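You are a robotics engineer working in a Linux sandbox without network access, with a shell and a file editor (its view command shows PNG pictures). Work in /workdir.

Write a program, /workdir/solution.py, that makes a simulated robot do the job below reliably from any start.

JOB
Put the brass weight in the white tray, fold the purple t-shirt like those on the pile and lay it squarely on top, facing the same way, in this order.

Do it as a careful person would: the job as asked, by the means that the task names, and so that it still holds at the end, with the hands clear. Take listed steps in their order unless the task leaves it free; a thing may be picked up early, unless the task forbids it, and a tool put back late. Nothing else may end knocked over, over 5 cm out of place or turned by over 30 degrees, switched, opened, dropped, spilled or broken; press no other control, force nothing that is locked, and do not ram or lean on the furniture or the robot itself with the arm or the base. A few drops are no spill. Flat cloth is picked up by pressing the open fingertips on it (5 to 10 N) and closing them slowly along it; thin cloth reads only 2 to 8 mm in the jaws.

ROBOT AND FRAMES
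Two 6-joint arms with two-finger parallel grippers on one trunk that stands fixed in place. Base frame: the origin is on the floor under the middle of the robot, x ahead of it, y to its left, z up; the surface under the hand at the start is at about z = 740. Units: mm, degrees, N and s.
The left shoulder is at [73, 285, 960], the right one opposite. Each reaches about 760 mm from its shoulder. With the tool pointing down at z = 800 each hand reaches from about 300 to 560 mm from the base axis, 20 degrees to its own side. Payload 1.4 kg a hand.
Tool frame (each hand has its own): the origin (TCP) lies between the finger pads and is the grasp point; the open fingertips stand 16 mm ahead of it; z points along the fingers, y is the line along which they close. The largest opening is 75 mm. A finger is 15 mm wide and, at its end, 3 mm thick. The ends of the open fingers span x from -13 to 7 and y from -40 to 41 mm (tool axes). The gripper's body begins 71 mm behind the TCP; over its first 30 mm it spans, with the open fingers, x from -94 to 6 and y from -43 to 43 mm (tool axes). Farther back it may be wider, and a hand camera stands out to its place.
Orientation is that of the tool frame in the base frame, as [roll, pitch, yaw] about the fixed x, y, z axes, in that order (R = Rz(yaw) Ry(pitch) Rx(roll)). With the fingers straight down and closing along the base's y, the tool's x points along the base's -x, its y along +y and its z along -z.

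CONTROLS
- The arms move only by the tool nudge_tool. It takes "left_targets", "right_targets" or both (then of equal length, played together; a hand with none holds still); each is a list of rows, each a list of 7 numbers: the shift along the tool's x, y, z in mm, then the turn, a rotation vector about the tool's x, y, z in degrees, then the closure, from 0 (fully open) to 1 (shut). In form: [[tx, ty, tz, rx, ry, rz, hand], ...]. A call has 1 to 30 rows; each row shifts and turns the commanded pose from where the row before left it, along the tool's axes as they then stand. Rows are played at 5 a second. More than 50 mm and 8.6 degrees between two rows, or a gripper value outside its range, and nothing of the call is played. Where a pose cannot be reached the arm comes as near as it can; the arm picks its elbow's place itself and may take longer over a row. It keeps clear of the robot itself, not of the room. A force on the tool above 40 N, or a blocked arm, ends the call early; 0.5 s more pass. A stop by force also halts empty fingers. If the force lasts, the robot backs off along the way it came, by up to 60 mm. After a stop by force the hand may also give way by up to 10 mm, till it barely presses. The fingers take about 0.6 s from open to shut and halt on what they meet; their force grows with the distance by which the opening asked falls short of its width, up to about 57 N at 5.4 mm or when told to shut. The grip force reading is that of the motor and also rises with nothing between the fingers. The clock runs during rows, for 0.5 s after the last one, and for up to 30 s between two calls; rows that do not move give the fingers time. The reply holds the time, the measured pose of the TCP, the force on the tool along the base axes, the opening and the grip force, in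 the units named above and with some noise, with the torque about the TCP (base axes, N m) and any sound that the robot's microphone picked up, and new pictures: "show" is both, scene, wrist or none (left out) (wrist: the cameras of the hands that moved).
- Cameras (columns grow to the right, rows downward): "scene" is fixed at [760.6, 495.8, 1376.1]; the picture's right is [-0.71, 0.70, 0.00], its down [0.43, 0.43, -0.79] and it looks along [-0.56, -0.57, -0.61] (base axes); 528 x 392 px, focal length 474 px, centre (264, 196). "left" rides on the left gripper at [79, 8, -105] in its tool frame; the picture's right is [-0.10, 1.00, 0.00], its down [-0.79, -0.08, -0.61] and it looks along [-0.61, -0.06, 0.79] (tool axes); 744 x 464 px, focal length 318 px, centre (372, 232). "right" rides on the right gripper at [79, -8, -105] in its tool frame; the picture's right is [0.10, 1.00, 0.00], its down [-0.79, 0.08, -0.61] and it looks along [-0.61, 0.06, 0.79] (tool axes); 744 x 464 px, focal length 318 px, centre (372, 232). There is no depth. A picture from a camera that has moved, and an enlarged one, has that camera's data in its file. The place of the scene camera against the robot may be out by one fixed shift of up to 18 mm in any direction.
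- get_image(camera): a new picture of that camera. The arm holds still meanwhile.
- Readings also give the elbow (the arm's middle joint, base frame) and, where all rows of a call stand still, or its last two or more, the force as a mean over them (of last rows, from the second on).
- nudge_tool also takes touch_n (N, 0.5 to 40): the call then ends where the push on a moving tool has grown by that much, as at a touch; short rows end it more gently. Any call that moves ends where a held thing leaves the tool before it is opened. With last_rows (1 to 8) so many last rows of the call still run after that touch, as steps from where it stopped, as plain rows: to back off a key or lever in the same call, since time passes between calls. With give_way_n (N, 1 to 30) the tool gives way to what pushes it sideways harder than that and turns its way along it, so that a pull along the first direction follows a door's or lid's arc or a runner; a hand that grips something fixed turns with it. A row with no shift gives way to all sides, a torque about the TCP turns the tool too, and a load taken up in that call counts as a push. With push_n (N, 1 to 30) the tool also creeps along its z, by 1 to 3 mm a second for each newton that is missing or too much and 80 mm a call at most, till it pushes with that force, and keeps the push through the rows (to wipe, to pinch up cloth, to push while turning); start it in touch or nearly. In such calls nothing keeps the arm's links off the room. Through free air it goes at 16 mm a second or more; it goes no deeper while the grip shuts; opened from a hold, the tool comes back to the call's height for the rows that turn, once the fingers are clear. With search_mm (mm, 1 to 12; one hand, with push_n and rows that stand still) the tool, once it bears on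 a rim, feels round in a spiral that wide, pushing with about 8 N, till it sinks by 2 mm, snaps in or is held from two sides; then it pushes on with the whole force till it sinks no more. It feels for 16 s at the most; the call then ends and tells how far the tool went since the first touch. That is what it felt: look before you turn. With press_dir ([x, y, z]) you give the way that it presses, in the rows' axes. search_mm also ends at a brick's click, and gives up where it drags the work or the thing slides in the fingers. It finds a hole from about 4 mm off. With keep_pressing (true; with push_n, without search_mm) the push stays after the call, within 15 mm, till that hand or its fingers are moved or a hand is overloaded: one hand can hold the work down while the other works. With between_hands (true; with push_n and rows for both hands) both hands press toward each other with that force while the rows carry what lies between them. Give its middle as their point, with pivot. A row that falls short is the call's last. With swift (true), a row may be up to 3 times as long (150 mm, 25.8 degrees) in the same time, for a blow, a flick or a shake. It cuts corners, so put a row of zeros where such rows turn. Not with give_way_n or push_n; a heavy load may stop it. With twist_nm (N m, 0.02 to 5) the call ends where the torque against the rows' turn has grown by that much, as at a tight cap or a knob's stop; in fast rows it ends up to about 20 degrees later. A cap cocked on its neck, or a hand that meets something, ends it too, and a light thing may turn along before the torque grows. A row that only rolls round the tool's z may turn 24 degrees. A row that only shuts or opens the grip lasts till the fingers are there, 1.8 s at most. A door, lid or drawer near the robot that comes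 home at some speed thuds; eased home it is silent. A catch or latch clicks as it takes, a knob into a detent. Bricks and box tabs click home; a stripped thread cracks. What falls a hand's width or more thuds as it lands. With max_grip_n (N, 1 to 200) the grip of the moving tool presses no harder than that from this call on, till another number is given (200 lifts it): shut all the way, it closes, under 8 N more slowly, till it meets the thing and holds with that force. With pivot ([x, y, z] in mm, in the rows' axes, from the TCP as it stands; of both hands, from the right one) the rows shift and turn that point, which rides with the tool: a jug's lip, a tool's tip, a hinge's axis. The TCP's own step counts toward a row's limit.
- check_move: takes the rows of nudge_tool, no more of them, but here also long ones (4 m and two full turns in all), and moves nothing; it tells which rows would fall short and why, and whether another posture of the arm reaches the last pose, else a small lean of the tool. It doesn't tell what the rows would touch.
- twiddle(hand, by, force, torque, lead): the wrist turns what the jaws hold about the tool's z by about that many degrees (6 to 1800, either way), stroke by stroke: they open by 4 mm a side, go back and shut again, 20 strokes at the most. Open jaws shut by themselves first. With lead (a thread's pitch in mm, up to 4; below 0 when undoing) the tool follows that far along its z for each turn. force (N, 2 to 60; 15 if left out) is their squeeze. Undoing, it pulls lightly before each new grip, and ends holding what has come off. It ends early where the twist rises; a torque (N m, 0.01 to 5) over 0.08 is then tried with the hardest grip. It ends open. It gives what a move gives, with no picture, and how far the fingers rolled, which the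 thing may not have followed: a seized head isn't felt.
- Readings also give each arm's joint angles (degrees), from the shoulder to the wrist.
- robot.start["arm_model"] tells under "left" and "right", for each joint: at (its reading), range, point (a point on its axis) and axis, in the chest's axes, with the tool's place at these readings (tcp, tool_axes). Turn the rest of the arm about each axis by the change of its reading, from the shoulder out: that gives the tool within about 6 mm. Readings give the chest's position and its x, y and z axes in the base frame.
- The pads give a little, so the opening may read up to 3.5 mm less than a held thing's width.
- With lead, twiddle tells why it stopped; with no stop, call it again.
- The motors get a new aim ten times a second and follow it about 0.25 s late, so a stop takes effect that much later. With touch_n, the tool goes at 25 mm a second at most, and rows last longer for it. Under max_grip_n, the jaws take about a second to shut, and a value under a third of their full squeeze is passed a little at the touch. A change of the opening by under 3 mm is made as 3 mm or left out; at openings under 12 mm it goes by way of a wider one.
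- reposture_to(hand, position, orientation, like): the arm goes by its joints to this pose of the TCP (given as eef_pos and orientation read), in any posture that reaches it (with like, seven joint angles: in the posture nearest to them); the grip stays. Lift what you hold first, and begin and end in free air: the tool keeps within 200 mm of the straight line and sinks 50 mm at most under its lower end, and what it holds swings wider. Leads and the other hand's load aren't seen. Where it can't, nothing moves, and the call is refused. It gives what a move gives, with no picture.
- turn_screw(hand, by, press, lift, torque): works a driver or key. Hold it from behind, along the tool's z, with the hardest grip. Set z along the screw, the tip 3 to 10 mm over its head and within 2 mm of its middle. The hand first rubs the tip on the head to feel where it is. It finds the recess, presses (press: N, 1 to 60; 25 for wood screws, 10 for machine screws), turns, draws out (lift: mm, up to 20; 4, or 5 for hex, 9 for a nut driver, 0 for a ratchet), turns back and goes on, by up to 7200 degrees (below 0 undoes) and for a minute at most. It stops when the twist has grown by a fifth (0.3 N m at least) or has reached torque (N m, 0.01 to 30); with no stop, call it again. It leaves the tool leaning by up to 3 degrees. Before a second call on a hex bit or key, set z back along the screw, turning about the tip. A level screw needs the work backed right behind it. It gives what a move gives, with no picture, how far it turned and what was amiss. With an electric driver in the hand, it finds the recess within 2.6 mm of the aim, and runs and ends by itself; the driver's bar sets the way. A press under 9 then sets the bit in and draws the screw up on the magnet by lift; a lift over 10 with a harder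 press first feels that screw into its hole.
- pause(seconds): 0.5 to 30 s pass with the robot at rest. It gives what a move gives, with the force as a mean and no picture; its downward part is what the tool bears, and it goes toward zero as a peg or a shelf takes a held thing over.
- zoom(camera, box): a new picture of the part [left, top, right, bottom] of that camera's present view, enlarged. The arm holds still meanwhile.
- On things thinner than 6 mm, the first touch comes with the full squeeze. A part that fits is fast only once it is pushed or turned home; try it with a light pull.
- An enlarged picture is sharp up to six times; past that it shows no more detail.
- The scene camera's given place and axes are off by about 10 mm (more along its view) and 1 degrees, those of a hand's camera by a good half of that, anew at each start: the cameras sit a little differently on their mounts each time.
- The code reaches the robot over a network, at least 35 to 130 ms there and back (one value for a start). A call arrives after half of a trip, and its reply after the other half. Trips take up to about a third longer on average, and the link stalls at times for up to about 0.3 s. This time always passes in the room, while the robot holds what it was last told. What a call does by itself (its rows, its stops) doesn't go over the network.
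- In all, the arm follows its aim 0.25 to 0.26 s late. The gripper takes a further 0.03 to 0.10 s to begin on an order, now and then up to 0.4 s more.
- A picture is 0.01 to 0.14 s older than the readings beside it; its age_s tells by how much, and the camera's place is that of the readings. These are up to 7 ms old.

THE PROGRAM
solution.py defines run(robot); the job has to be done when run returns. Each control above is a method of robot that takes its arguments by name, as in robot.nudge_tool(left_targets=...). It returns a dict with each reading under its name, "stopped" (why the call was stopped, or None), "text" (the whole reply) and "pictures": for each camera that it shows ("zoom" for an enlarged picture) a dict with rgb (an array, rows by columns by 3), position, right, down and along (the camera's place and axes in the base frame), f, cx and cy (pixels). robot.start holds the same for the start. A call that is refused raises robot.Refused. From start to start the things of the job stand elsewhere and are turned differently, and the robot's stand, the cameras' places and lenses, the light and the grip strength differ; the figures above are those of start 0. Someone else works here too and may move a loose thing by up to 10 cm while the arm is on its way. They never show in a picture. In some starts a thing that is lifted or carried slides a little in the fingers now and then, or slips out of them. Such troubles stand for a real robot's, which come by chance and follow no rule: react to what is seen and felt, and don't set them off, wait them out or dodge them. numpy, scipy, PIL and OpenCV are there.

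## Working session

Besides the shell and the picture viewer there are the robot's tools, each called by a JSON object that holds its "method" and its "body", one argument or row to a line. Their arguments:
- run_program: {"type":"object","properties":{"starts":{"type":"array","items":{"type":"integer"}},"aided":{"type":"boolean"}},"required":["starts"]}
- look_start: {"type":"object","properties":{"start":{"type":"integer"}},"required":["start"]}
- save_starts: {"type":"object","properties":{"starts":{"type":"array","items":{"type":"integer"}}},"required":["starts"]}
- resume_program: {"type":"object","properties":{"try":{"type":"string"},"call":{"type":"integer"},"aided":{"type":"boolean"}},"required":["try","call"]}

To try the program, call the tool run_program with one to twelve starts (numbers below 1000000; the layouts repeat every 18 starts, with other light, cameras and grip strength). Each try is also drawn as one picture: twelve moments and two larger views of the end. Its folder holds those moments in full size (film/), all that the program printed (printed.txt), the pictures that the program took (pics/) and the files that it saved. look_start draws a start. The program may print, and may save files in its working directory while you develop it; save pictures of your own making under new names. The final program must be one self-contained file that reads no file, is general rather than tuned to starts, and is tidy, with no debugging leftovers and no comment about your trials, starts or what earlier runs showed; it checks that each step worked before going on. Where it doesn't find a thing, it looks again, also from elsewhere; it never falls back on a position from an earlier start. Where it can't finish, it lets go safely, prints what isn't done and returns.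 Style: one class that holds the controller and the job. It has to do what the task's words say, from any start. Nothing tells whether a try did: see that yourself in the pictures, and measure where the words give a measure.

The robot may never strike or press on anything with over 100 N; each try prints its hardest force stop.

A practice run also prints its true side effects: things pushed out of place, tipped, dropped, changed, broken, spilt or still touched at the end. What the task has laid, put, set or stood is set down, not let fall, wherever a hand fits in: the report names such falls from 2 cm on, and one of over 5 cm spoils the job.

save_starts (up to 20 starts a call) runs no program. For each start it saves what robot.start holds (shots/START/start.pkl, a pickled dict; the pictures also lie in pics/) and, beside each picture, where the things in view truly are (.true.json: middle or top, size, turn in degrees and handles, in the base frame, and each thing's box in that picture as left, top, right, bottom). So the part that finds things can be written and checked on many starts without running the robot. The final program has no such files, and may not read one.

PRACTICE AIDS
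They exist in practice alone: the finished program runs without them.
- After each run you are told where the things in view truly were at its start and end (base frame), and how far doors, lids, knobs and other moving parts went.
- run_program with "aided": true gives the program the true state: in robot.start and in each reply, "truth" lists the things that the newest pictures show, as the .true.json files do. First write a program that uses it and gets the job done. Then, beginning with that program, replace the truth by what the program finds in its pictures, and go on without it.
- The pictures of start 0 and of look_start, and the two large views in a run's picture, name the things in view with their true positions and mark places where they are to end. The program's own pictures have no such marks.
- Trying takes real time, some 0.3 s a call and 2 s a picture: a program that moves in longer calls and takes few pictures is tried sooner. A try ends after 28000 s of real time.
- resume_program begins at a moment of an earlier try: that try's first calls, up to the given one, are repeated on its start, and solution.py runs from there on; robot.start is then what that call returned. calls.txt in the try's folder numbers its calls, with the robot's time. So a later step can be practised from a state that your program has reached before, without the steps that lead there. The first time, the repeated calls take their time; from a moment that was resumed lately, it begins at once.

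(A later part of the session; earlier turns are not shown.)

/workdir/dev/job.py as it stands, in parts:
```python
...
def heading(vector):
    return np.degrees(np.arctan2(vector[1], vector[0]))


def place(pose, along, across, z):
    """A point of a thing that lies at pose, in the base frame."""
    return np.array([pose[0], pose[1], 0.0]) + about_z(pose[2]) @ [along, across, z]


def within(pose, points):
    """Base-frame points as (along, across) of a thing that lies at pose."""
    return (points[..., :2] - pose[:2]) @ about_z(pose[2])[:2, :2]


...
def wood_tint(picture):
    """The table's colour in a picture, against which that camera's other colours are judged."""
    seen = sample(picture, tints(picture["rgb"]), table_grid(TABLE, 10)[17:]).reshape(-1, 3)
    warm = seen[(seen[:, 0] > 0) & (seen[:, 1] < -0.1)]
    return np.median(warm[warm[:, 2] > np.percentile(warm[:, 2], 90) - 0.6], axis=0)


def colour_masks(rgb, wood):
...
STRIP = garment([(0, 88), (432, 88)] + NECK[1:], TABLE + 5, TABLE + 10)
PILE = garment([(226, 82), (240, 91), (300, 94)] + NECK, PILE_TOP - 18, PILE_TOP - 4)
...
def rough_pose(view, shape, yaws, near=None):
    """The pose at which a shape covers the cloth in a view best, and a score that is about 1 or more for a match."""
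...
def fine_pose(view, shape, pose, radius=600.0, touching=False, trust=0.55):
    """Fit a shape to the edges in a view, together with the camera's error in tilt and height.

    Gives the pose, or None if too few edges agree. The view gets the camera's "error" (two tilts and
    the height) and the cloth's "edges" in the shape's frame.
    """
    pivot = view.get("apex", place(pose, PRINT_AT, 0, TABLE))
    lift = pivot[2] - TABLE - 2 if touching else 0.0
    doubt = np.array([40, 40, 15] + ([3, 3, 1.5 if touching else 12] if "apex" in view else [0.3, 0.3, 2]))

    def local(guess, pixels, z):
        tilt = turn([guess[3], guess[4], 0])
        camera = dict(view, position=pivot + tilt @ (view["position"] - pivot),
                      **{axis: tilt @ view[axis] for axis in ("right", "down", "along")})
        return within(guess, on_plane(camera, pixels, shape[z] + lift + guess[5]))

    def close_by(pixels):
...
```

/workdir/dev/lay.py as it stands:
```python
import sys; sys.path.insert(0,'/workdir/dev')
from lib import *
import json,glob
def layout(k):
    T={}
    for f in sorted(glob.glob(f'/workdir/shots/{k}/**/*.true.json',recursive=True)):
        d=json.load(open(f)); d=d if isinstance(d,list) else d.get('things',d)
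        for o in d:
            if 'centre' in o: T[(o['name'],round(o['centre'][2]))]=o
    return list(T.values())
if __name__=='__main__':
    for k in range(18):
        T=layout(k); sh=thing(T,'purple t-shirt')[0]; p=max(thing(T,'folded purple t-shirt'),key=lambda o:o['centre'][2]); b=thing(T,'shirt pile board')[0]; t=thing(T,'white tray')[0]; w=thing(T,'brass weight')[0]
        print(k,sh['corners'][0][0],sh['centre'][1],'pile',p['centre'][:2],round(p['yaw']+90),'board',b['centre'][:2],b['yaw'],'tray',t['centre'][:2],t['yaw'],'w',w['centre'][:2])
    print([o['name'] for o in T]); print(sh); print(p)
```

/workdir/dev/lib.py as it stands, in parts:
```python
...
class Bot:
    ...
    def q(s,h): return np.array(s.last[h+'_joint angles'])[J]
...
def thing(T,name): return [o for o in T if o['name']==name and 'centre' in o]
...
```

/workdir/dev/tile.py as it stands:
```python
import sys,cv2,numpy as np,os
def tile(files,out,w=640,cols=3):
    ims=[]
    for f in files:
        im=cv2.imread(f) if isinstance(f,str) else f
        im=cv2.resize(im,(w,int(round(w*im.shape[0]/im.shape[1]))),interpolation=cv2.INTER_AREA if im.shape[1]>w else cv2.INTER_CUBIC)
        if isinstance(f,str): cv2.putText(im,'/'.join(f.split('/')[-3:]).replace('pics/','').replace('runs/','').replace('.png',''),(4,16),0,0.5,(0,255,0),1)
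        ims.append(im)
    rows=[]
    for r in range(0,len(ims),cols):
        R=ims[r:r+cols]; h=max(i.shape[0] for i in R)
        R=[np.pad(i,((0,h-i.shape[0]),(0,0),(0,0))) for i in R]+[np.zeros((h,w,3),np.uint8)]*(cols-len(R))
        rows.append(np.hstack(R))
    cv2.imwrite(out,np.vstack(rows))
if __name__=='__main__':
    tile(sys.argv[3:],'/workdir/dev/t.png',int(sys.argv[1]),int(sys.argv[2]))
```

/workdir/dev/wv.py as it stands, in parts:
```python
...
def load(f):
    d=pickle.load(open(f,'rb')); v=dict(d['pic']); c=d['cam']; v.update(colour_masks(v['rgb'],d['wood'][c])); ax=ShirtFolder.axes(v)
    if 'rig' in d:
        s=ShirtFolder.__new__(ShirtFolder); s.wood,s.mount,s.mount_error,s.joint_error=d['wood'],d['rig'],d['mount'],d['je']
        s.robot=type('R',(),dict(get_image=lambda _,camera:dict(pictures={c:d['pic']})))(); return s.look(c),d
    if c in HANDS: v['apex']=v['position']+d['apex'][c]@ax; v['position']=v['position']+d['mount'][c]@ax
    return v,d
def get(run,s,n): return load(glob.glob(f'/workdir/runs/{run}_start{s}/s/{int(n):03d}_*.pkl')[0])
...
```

View /workdir/dev/t.png

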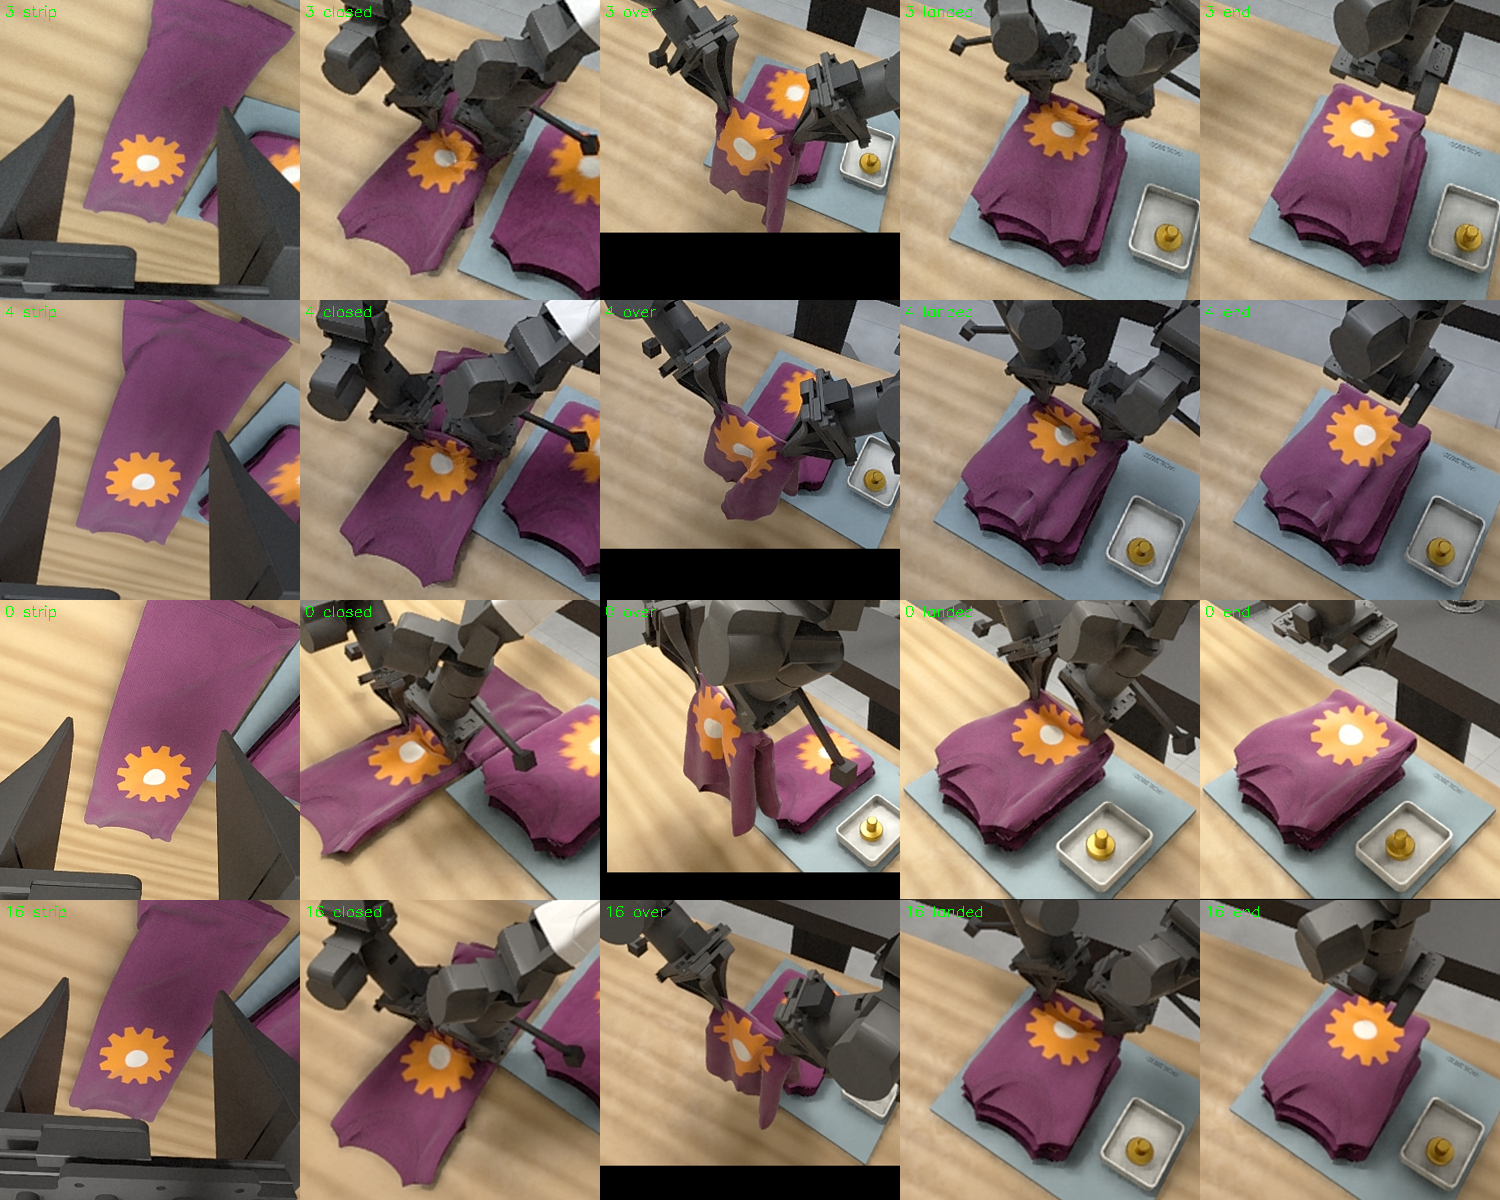

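```bash
cd /workdir; cat dev/zz.py; python dev/zz.py 024; grep -n "fold_sides\|bring\|slide\|press " runs/024_start3/log.txt | cut -c1-200 | sed -n 3,22p; cat dev/wt.py
```

```text
import sys,glob,re; sys.path.insert(0,'/workdir/dev')
from hang import *
def quad(C):
    C=A(C,float); C=C[np.argsort(C[:,0])]; return np.r_[C[:2][np.argsort(-C[:2,1])],C[2:][np.argsort(-C[2:,1])]]
def parse(l): return {h:dict(p=A(p.split(),float),d=A(d.split(),float),tilt=int(t),F=A(F.split(),float),w=float(w),g=float(g)) for h,p,d,t,F,w,g in re.findall(r'\| (\w) \[(.*?)\] d=\[(.*?)\] tilt=(\d+) F=\[(.*?)\] w=(\S+) g=(\S+)',l)}
if __name__=='__main__':
 rows=[]
 for run in sys.argv[1].split(','):
  for d in glob.glob(f'/workdir/runs/{run}_start*'):
    k=int(d.split('start')[-1]); L=open(d+'/log.txt').read().split('\n'); s,_=ld(d,'strip')
    if not s: continue
    pin=[parse(l) for l in L if l.startswith('pinch') and re.search('g=[1-9]',l)]; fs=[parse(l) for l in L if l.startswith('fold_sides')]
    l=[p['l'] for p in pin if list(p)==['l']][0]; r=[p['r'] for p in pin if list(p)==['r']][0]; b=[p for p in pin if len(p)==2]
    Q=quad(s['corners']); o=A(s['own_corners']); rev=fs[2]
    rows.append((k%18,run,k,f"L z {l['p'][2]:.0f} t{l['tilt']} w{l['w']} lag {rev['l']['d'][2]:.0f} hemW {Q[0,1]-Q[1,1]:.0f} flaps {Q[0,1]-o[0,1]:.0f} {o[1,1]-Q[1,1]:.0f} | R z {r['p'][2]:.0f} t{r['tilt']} w{r['w']} lag {rev['r']['d'][2]:.0f} shW {Q[2,1]-Q[3,1]:.0f} = {Q[2,1]-s['neck'][1]:.0f}+{s['neck'][1]-Q[3,1]:.0f} sleeves {Q[2,1]-o[3,1]:.0f} {o[2,1]-Q[3,1]:.0f} | half z",[int(b[0][h]['p'][2]) for h in 'lr'] if b else ''))
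 for r in sorted(rows): print(*r)
0 024 0 L z 756 t38 w2.7 lag 4 hemW 178 flaps 68 62 | R z 745 t13 w3.4 lag -5 shW 171 = 83+88 sleeves 151 139 | half z [754, 748]
2 024 2 L z 754 t26 w2.9 lag 2 hemW 170 flaps 69 65 | R z 750 t18 w2.9 lag -4 shW 173 = 83+90 sleeves 161 150 | half z [752, 752]
3 024 3 L z 757 t40 w2.6 lag 1 hemW 173 flaps 66 51 | R z 753 t16 w3.0 lag -1 shW 162 = 82+80 sleeves 154 160 | half z [754, 754]
4 024 4 L z 757 t42 w2.4 lag 4 hemW 196 flaps 68 57 | R z 748 t18 w2.6 lag -5 shW 174 = 84+90 sleeves 161 147 | half z [755, 749]
5 024 5 L z 755 t16 w2.8 lag 6 hemW 183 flaps 54 64 | R z 750 t36 w2.8 lag -9 shW 166 = 89+77 sleeves 160 135 | half z [758, 747]
11 024 11 L z 758 t36 w2.8 lag 3 hemW 180 flaps 66 60 | R z 750 t23 w2.8 lag -9 shW 149 = 79+70 sleeves 157 111 | half z [756, 750]
14 024 14 L z 754 t36 w2.8 lag 1 hemW 175 flaps 63 71 | R z 753 t16 w2.8 lag -5 shW 158 = 78+80 sleeves 156 137 | half z [754, 753]
16 024 16 L z 755 t37 w2.0 lag 3 hemW 179 flaps 66 62 | R z 752 t15 w4.0 lag -1 shW 164 = 84+80 sleeves 160 152 | half z [750, 754]
17 024 17 L z 748 t16 w2.7 lag 4 hemW 163 flaps 68 45 | R z 753 t21 w2.7 lag -9 shW 159 = 82+77 sleeves 152 157 | half z [750, 753]
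47:slide        t=43 n=5 gap=124 | l [ 316 -256  756] d=[  8 -25  25] tilt=42 F=[ 1 -4  3] w=20.1 g=0
51:slide        t=50 n=2 gap=125 | l [ 313 -256  798] d=[5 0 8] tilt=31 F=[ 2 -3  0] w=20.1 g=0
52:press        t=53 n=10 gap=122 | l [ 315 -267  756] d=[  7 -10  25] tilt=33 F=[ 1 -2  5] w=20.1 g=0
53:slide        t=54 n=5 gap=127 | l [ 312 -236  756] d=[ 10 -29  25] tilt=37 F=[ 2 -6  2] w=20.1 g=0
60:press        t=64 n=10 gap=108 | l [ 299 -294  757] d=[  6 -10  26] tilt=39 F=[-2  5  5] w=34.3 g=0
71:press        t=76 n=10 gap=114 | r [ 592 -283  753] d=[ 5  4 22] tilt=15 F=[6 0 6] w=34.0 g=0
75:fold_sides   t=80 n=3 gap=117 | l [ 245 -146  849] d=[  0   4 -11] tilt=49 F=[ 0 -1 -2] w=2.6 g=45 | r [ 582 -284  831] d=[ -5   3 -10] tilt=16 F=[ 2  0 -2] w=3.0 g=54
76:fold_sides   t=83 n=11 gap=96 | l [ 302 -112 1058] d=[14 -2 -6] tilt=59 F=[ 2  1 -1] w=2.3 g=44 | r [ 686 -108 1087] d=[-4 -3 -7] tilt=67 F=[-2 -1  1] w=3.0 g=54
77:fold_sides   t=86 n=10 gap=101 | l [ 298 -271  883] d=[10  6  1] tilt=72 F=[-1  5  2] w=2.3 g=44 | r [ 682 -299  910] d=[-8  2 -1] tilt=46 F=[-4  0  0] w=2.6 g=54
78:fold_sides   t=89 n=12 gap=64 | l [ 296 -120  760] d=[  8 -10   4] tilt=38 F=[ 2 -4  1] w=2.3 g=44 | r [ 687 -110  765] d=[-3 -5  9] tilt=43 F=[-4 -2  2] w=3.0 g=54
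79:fold_sides   t=95 n=1 gap=64 | l [ 292 -120  761] d=[  4 -10   5] tilt=38 F=[ 0 -2  1] w=30.4 g=0 | r [ 687 -111  765] d=[-3 -6  9] tilt=42 F=[-2 -1  0] w=30.0 g=0
80:fold_sides   t=96 n=2 gap=59 | l [292 -84 825] d=[ 4 -3 -1] tilt=36 F=[ 1 -4 -2] w=30.4 g=0 | r [684 -98 806] d=[ -5  -4 -20] tilt=42 F=[-7 -2 -2] w=30.0 g=0
81:bring_strip_in t=99 n=13 gap=82 | l [466  24 853] d=[ 2 -1  3] tilt=6 F=[-8  5 -2] w=74.9 g=0 | r [ 365 -259  939] d=[ 5  4 -1] tilt=1 F=[6 1 1] w=74.9 g=0
82:slide        t=101 n=5 gap=134 | r [ 341 -186  796] d=[1 2 6] tilt=1 F=[-3 -2  2] w=74.9 g=0
83:press        t=104 n=10 gap=132 | r [ 343 -185  750] d=[ 3  3 19] tilt=1 F=[-3 -2 13] w=74.9 g=1
84:slide        t=105 n=4 gap=147 | r [ 338 -184  750] d=[42  4 19] tilt=8 F=[ 5 -2 14] w=74.9 g=0
100:press        t=116 n=11 gap=(3, 'ha', 'ha') | l [ 470 -110  755] d=[ 7 -6 24] tilt=30 F=[-4  4  5] w=70.0 g=0 | r [ 474 -228  754] d=[ 4  3 23] tilt=32 F=[-2  0 10] w=70.0 g=0
106:press        t=119 n=12 gap=(19, 'ha', 'ha') | l [ 457 -109  755] d=[ 7 -5 24] tilt=30 F=[-2  2  3] w=70.0 g=0 | r [ 462 -229  754] d=[ 4  3 23] tilt=33 F=[-2 -1 10] w=70.0 g=1
112:press        t=122 n=12 gap=(6, 'ha', 'ha') | l [ 455 -124  761] d=[ 5 -8 30] tilt=30 F=[-2  4  7] w=70.0 g=0
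118:press        t=126 n=12 gap=(6, 'ha', 'ha') | l [ 462 -120  755] d=[  4 -10  24] tilt=30 F=[-1  2  5] w=70.0 g=0 | r [ 465 -229  754] d=[ 4  3 23] tilt=33 F=[-2 -1 10] w=70.0 g=0
import sys,glob; sys.path.insert(0,'/workdir/dev')
from lib import *
from tile import tile
run,w,starts,tags=sys.argv[1],int(sys.argv[2]),sys.argv[3].split(),sys.argv[4].split()
ims=[]
for s in starts:
    for t in tags:
        t,_,i=t.partition('#')
        f=sorted(glob.glob(f'/workdir/runs/{run}_start{s}/s/*_{t}.png')); im=cv2.imread(f[int(i or -1)]) if f else np.zeros((464,744,3),np.uint8)
        im=cv2.resize(im,(744,464)); cv2.putText(im,f'{s} {t}',(4,26),0,.9,(0,255,0),2); ims.append(im)
tile(ims,'/workdir/dev/t.png',w,int(sys.argv[5]) if len(sys.argv)>5 else len(tags))
```

```bash
cd /workdir; cat > /tmp/a.py <<'E'
import sys; sys.path.insert(0,'/workdir/dev')
from hang import *
for s in (3,4,11):
  for tag in ('strip','pressed','over','landed','end'):
    p=pickle.load(open(sorted(glob.glob(f'/workdir/runs/024_start{s}/s/*_scene_{tag}.pkl'))[-1],'rb'))
    pl=thing(p['truth'],'folded purple t-shirt'); sh=thing(p['truth'],'purple t-shirt')[0]
    print(s,tag,[(S(o['centre']),round(o['yaw']+90)) for o in pl],'neck',S(sh['neck']),'corners',S(sh['corners']),'hands',S([p['true'][h][0] for h in H]))
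E
python /tmp/a.py; python dev/wt.py 024 500 "3 4 14" "left_pinch#-1 left_closedW right_pinch#-1" 3
```

```text
3 strip [('[505,27,779]', 4), ('[517,34,758]', 2)] neck [684,-173,742] corners [[269,-87,748],[279,-260,753],[688,-253,751],[676,-91,746]] hands [[467,24,854],[295,-260,975]]
3 pressed [('[505,29,779]', 4), ('[517,34,758]', 2)] neck [679,-173,742] corners [[269,-87,747],[281,-260,753],[681,-254,751],[672,-92,746]] hands [[462,-120,755],[465,-229,754]]
3 over [('[505,29,779]', 4), ('[517,34,758]', 2)] neck [692,45,827] corners [[603,-10,904],[694,-30,826],[730,101,855],[627,105,1012]] hands [[636,88,1013],[645,-21,1015]]
3 landed [('[505,29,779]', 4), ('[517,34,758]', 2)] neck [592,10,791] corners [[388,90,808],[404,-64,816],[593,-69,801],[587,101,798]] hands [[399,70,820],[410,-40,819]]
3 end [('[505,29,779]', 4), ('[517,34,758]', 2)] neck [593,11,791] corners [[381,90,805],[387,-64,815],[594,-69,798],[588,103,797]] hands [[416,24,950],[335,-346,940]]
4 strip [('[499,71,779]', -6), ('[509,68,758]', -9)] neck [722,-116,742] corners [[300,-49,748],[323,-245,746],[724,-206,746],[709,-32,755]] hands [[470,78,853],[333,-220,975]]
4 pressed [('[499,71,779]', -6), ('[509,68,758]', -9)] neck [720,-120,742] corners [[305,-49,748],[325,-245,746],[721,-210,745],[709,-36,756]] hands [[506,-86,756],[510,-194,749]]
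4 over [('[499,71,779]', -6), ('[509,68,758]', -9)] neck [688,31,829] corners [[583,8,830],[646,-49,826],[726,31,824],[642,120,835]] hands [[647,88,1008],[623,-16,1010]]
4 landed [('[499,71,779]', -6), ('[509,68,758]', -8)] neck [586,51,796] corners [[384,11,817],[554,-43,788],[594,126,804],[410,172,804]] hands [[416,140,816],[394,38,830]]
4 end [('[499,71,779]', -6), ('[509,68,758]', -8)] neck [586,52,792] corners [[365,14,816],[555,-43,787],[596,126,802],[395,172,815]] hands [[417,92,952],[329,-348,939]]
11 strip [('[517,121,779]', -1), ('[527,123,758]', -4)] neck [729,-98,742] corners [[301,-43,751],[311,-223,742],[736,-168,753],[717,-19,750]] hands [[490,131,851],[340,-206,976]]
11 pressed [('[517,121,779]', -1), ('[527,123,758]', -4)] neck [727,-97,742] corners [[303,-41,751],[311,-222,744],[735,-167,753],[715,-19,750]] hands [[517,-64,758],[520,-187,750]]
11 over [('[517,121,779]', -1), ('[527,123,758]', -4)] neck [695,111,815] corners [[599,92,828],[712,28,865],[723,185,828],[642,201,999]] hands [[661,179,1010],[658,54,1007]]
11 landed [('[517,121,779]', -1), ('[527,123,758]', -4)] neck [611,132,792] corners [[410,212,811],[418,28,804],[602,43,803],[597,230,793]] hands [[424,185,816],[424,58,818]]
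11 end [('[517,121,779]', -1), ('[528,123,758]', -4)] neck [612,133,791] corners [[401,212,809],[415,30,796],[603,44,803],[598,231,791]] hands [[437,128,953],[337,-350,939]]
```

View /workdir/dev/t.png

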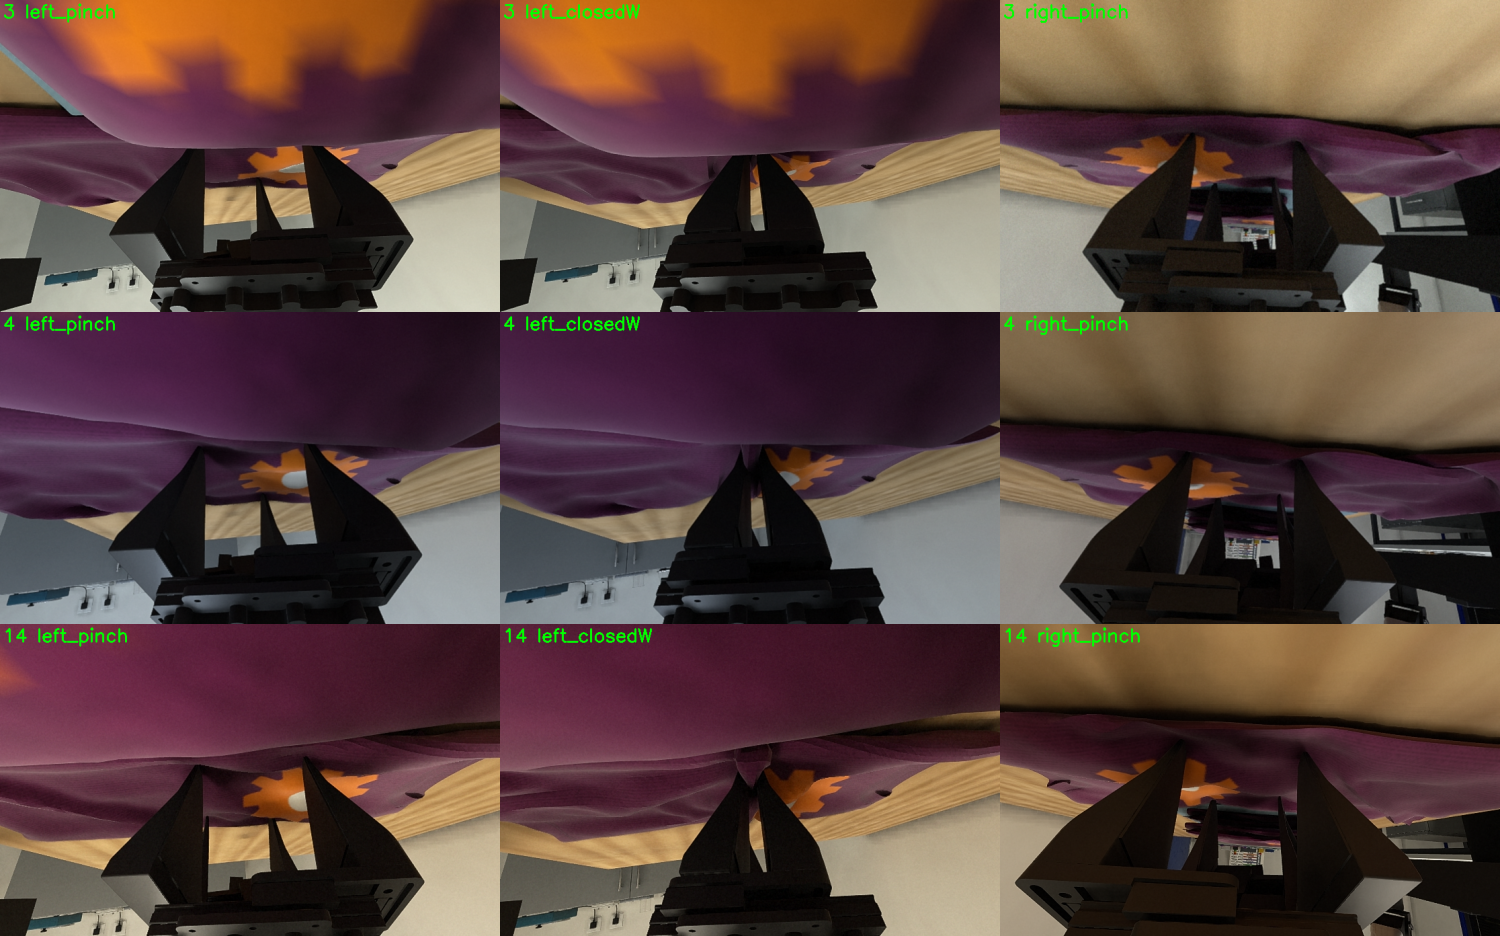

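```bash
cd /workdir; grep -A3 "^bring" runs/024_start*/log.txt | grep "n=[2-5] .*75[0-9]\] \|n=[2-5] .*74[0-9]\] " | cut -c1-150; cat > /tmp/a.py <<'E'
import sys; sys.path.insert(0,'/workdir/dev')
from wv import *
import job,inspect
src=inspect.getsource(job.fine_pose).replace('[3, 3, 1.5 if touching else 12]','DB')
exec(src,job.__dict__)
def quad(C):
    C=np.array(C,float); C=C[np.argsort(C[:,0])]; return np.r_[C[:2][np.argsort(-C[:2,1])],C[2:][np.argsort(-C[2:,1])]]
for s in (0,2,3,4,5,11,14,16,17):
    v,d=load(glob.glob(f'/workdir/runs/024_start{s}/s/*right_measure_strip.pkl')[0])
    vs,ds=load(glob.glob(f'/workdir/runs/024_start{s}/s/*scene_strip.pkl')[0])
    sh=thing(ds['truth'],'purple t-shirt')[0]; Q=quad(sh['corners']); dd=Q[2]+Q[3]-Q[0]-Q[1]
    out=f"{s} true yaw {heading(dd):.1f} W {(np.linalg.norm(Q[0]-Q[1])+np.linalg.norm(Q[2]-Q[3]))/2:.0f}"
    for vv,DB in ((v,[3,3,12]),(v,[1,1,3]),(v,[.3,.3,1]),(vs,0)):
        job.DB=DB
        pose,score=rough_pose(vv,STRIP,range(-16,17,4),np.r_[Q[:2,:2].mean(0),0]); pose=job.fine_pose(vv,STRIP,pose); p=vv['edges']
        sides=[p[(abs(p[:,0]-215)<195)&(abs(p[:,1]-88*k)<32)] for k in (1,-1)]
        E=[least_squares(lambda l:np.polyval(l,q[:,0])-q[:,1],[0,88*k],loss='cauchy',f_scale=3).x if len(q)>5 else [0,0] for q,k in zip(sides,(1,-1))]
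        out+=f" | neck {within(pose,np.array(sh['neck']))-[435,0]} yaw {pose[2]:.1f} W {np.polyval(E[0],215)-np.polyval(E[1],215):.0f}"
    print(out)
E
python /tmp/a.py
```

```text
runs/024_start11/log.txt-slide        t=76 n=4 gap=166 | r [ 376 -130  748] d=[33  5 17] tilt=6 F=[7 0 9] w=74.5 g=0
runs/024_start16/log.txt-slide        t=84 n=2 gap=106 | r [ 342 -167  750] d=[26  2 19] tilt=4 F=[ 6 -2 13] w=75.0 g=0
runs/024_start3/log.txt-slide        t=105 n=4 gap=147 | r [ 338 -184  750] d=[42  4 19] tilt=8 F=[ 5 -2 14] w=74.9 g=0
runs/024_start4/log.txt-slide        t=87 n=3 gap=116 | r [ 367 -140  748] d=[32  5 17] tilt=6 F=[ 7 -1 12] w=75.0 g=0
runs/024_start5/log.txt-slide        t=81 n=4 gap=272 | r [ 373 -131  747] d=[29  4 16] tilt=5 F=[ 5  0 10] w=74.6 g=0
0 true yaw 2.1 W 175 | neck [-22.1  -5.9] yaw 3.9 W 178 | neck [-19.3  -8.7] yaw 3.7 W 178 | neck [-13.9  -4.6] yaw 3.3 W 175 | neck [-27.   34.2] yaw 4.1 W 182
2 true yaw 1.9 W 172 | neck [-24.6  -6.4] yaw 2.5 W 176 | neck [-22.9  -4.2] yaw 2.5 W 174 | neck [-15.5   6.3] yaw 1.2 W 170 | neck [ 8.2 15.9] yaw 1.3 W 168
3 true yaw 0.2 W 168 | neck [-26.7 -18.7] yaw 0.1 W 165 | neck [-26.9  -6.3] yaw -0.3 W 160 | neck [-18.   -6.2] yaw -0.4 W 154 | neck [0.7 6.2] yaw -3.2 W 151
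4 true yaw 4.0 W 186 | neck [-18.5  -1.1] yaw 3.6 W 173 | neck [-17.5  -1.6] yaw 4.0 W 171 | neck [-8.2  1.2] yaw 3.9 W 170 | neck [-7.9  3.1] yaw 2.7 W 163
5 true yaw 4.1 W 175 | neck [-16.9  -4.7] yaw 4.3 W 181 | neck [-15.4  -7.2] yaw 4.2 W 182 | neck [-14.2  -7.9] yaw 4.2 W 182 | neck [ 20.5 -16.8] yaw 5.1 W 176
11 true yaw 5.4 W 165 | neck [-18.7   2.1] yaw 4.6 W 181 | neck [-17.1   1. ] yaw 4.6 W 182 | neck [-10.   4.] yaw 4.2 W 180 | neck [0.  9.3] yaw 5.0 W 179
14 true yaw 3.4 W 167 | neck [-31.4  -3.9] yaw 4.1 W 179 | neck [-21.6   5. ] yaw 2.9 W 174 | neck [-13.4  14.2] yaw 1.6 W 170 | neck [21.1 29.4] yaw 2.3 W 168
16 true yaw 1.5 W 172 | neck [-23.1 -11.6] yaw 0.9 W 169 | neck [-23.8  -5.4] yaw 1.5 W 165 | neck [-11.4   6.8] yaw 0.7 W 159 | neck [-4.   4.3] yaw 1.7 W 160
17 true yaw 1.7 W 162 | neck [-19.9 -16.1] yaw 1.0 W 170 | neck [-22. -13.] yaw 1.7 W 166 | neck [-16.3  -1.2] yaw 0.2 W 160 | neck [22.1 -0.2] yaw 4.2 W 159
```

```bash
cd /workdir; cat > /tmp/a.py <<'E'
import sys; sys.path.insert(0,'/workdir/dev')
from wv import *
from lay import layout
import os
def pc(k): return np.array(max(thing(layout(k%18),'folded purple t-shirt'),key=lambda o:o['centre'][2])['centre'])
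R={'left':[],'scene':[]}
for k in sorted(map(int,os.listdir('/workdir/shots'))):
    st=pickle.load(open(f'/workdir/shots/{k}/start.pkl','rb'))
    for c in R:
        v=dict(st['pictures'][c]); v.update(colour_masks(v['rgb'],wood_tint(v)))
        p,sc=rough_pose(v,PILE,range(-40,41,10)); R[c].append((k,round(float(sc),2),int(np.linalg.norm((place(p,340,0,0)-pc(k))[:2]))))
for c in R: print(c,sorted(R[c],key=lambda r:r[1])[:12],'maxerr',sorted(R[c],key=lambda r:-r[2])[:6])
for s in (0,1,2,3,4,5,11,12,13,14,16,17):
    o=[]
    for n in (7,10,13,14):
        v,d=get('024',s,n); p,sc=rough_pose(v,PILE,range(-40,41,10)); o.append((round(float(sc),2),int(np.linalg.norm((place(p,340,0,0)-pc(s))[:2]))))
    print(s,o)
E
python /tmp/a.py
```

```text
left [(1015, 1.7, 21), (1001, 1.83, 19), (6, 1.85, 20), (1002, 1.92, 32), (1000, 2.02, 15), (4, 2.04, 25), (1014, 2.05, 8), (1010, 2.09, 9), (7, 2.11, 16), (1003, 2.11, 16), (1013, 2.11, 14), (9, 2.12, 13)] maxerr [(1007, 2.46, 37), (1002, 1.92, 32), (1016, 2.44, 26), (4, 2.04, 25), (1012, 2.13, 25), (17, 2.27, 24)]
scene [(1010, 0.0, 940), (1015, 1.71, 22), (1007, 2.27, 27), (2, 2.37, 14), (7, 2.37, 12), (1006, 2.39, 10), (1017, 2.42, 11), (12, 2.44, 24), (5, 2.45, 22), (15, 2.48, 28), (1001, 2.49, 26), (1016, 2.5, 45)] maxerr [(1010, 0.0, 940), (1016, 2.5, 45), (0, 2.51, 38), (1, 2.59, 36), (9, 2.52, 34), (1002, 2.78, 30)]
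0 [(0.99, 338), (1.61, 8), (0.91, 465), (1.12, 2)]
1 [(1.05, 446), (1.09, 422), (0.98, 385), (1.02, 443)]
2 [(1.08, 473), (1.39, 12), (0.94, 419), (0.97, 316)]
3 [(0.93, 315), (2.04, 21), (0.88, 438), (1.88, 8)]
4 [(1.04, 513), (1.89, 25), (1.23, 446), (1.76, 4)]
5 [(1.32, 479), (1.14, 424), (1.19, 67), (1.17, 369)]
11 [(1.09, 495), (1.72, 13), (1.13, 435), (1.34, 10)]
12 [(1.12, 473), (1.53, 37), (1.07, 436), (0.98, 462)]
13 [(1.16, 503), (1.28, 27), (0.98, 437), (1.0, 325)]
14 [(0.95, 480), (1.82, 27), (0.92, 439), (1.28, 5)]
16 [(1.05, 487), (1.52, 16), (0.75, 402), (1.08, 5)]
17 [(1.13, 470), (1.2, 52), (0.9, 35), (0.99, 308)]
```

```bash
cd /workdir; cat > /tmp/a.py <<'E'
import sys; sys.path.insert(0,'/workdir/dev')
from wv import *
import job,inspect
src=inspect.getsource(job.fine_pose).replace('[3, 3, 1.5 if touching else 12]','DB')
exec(src,job.__dict__)
for s in (0,2,3,4,5,11,14,16,17):
    v,d=load(glob.glob(f'/workdir/runs/024_start{s}/s/*left_measure_pile.pkl')[0])
    vr,d=load(glob.glob(f'/workdir/runs/024_start{s}/s/*right_measure_strip.pkl')[0])
    vs,ds=load(glob.glob(f'/workdir/runs/024_start{s}/s/*scene_measure_pile.pkl')[0])
    _,de=load(glob.glob(f'/workdir/runs/024_start{s}/s/*scene_over.pkl')[0])
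    pl=max(thing(ds['truth'],'folded purple t-shirt'),key=lambda o:o['centre'][2]); T=np.r_[pl['centre'][:2],pl['yaw']+90]
    f=lambda pose:f" | {within(T,place(pose,340,0,0))} {pose[2]-T[2]:.1f}"
    out=f"{s} used"+f(de['pile'])
    for vv,DB in ((v,[3,3,12]),(v,[1,1,3]),(vs,0)):
        job.DB=DB
        pose,score=rough_pose(vv,PILE,d['pile'][2]+np.array([-8,0,8]),d['pile']); pose=job.fine_pose(vv,PILE,pose)
        out+=f(pose)
    print(out)
E
python /tmp/a.py;  python dev/wt.py 024 372 "0 3 4 5" "left_measure_pile scene_measure_pile scene_landed left_check_pile" 4
```

```text
0 used | [4.2 4.3] 0.8 | [4.3 3.7] 0.1 | [5.  1.1] -0.1 | [ 23.3 -17.3] 0.3
2 used | [2.9 2.7] -0.6 | [3.  2.5] -0.8 | [3.7 0.5] -1.1 | [-11.5  -4.6] -0.8
3 used | [-0.5  3. ] 1.3 | [-0.5  2.5] 0.5 | [0.2 0.3] 0.3 | [ 3.3 12.4] 1.6
4 used | [ 5.7 -0.1] -5.2 | [6.  2.8] -0.7 | [7.3 0.1] -0.8 | [ 6.2 -2.1] -7.6
5 used | [5.5 2.5] 0.4 | [5.4 2.2] 0.2 | [5.2 0.9] 0.1 | [-25.5  25.8] 0.0
11 used | [9.3 3.7] 0.6 | [9.2 3.1] -0.3 | [10.   1.3] -0.4 | [4.6 4.7] 1.3
14 used | [4.4 4. ] 0.3 | [4.4 3.9] 0.3 | [4.9 0.7] -0.1 | [-15.8  -6.9] 0.3
16 used | [ 2.5 -0.2] 0.1 | [ 2.5 -0.6] -0.4 | [ 3.6 -2.9] -0.5 | [3.7 8.2] 0.2
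17 used | [ 3.1 -3.5] 0.2 | [ 3.1 -2.8] 0.7 | [ 4.  -4.7] 0.5 | [-20.8 -10.5] 0.2
```

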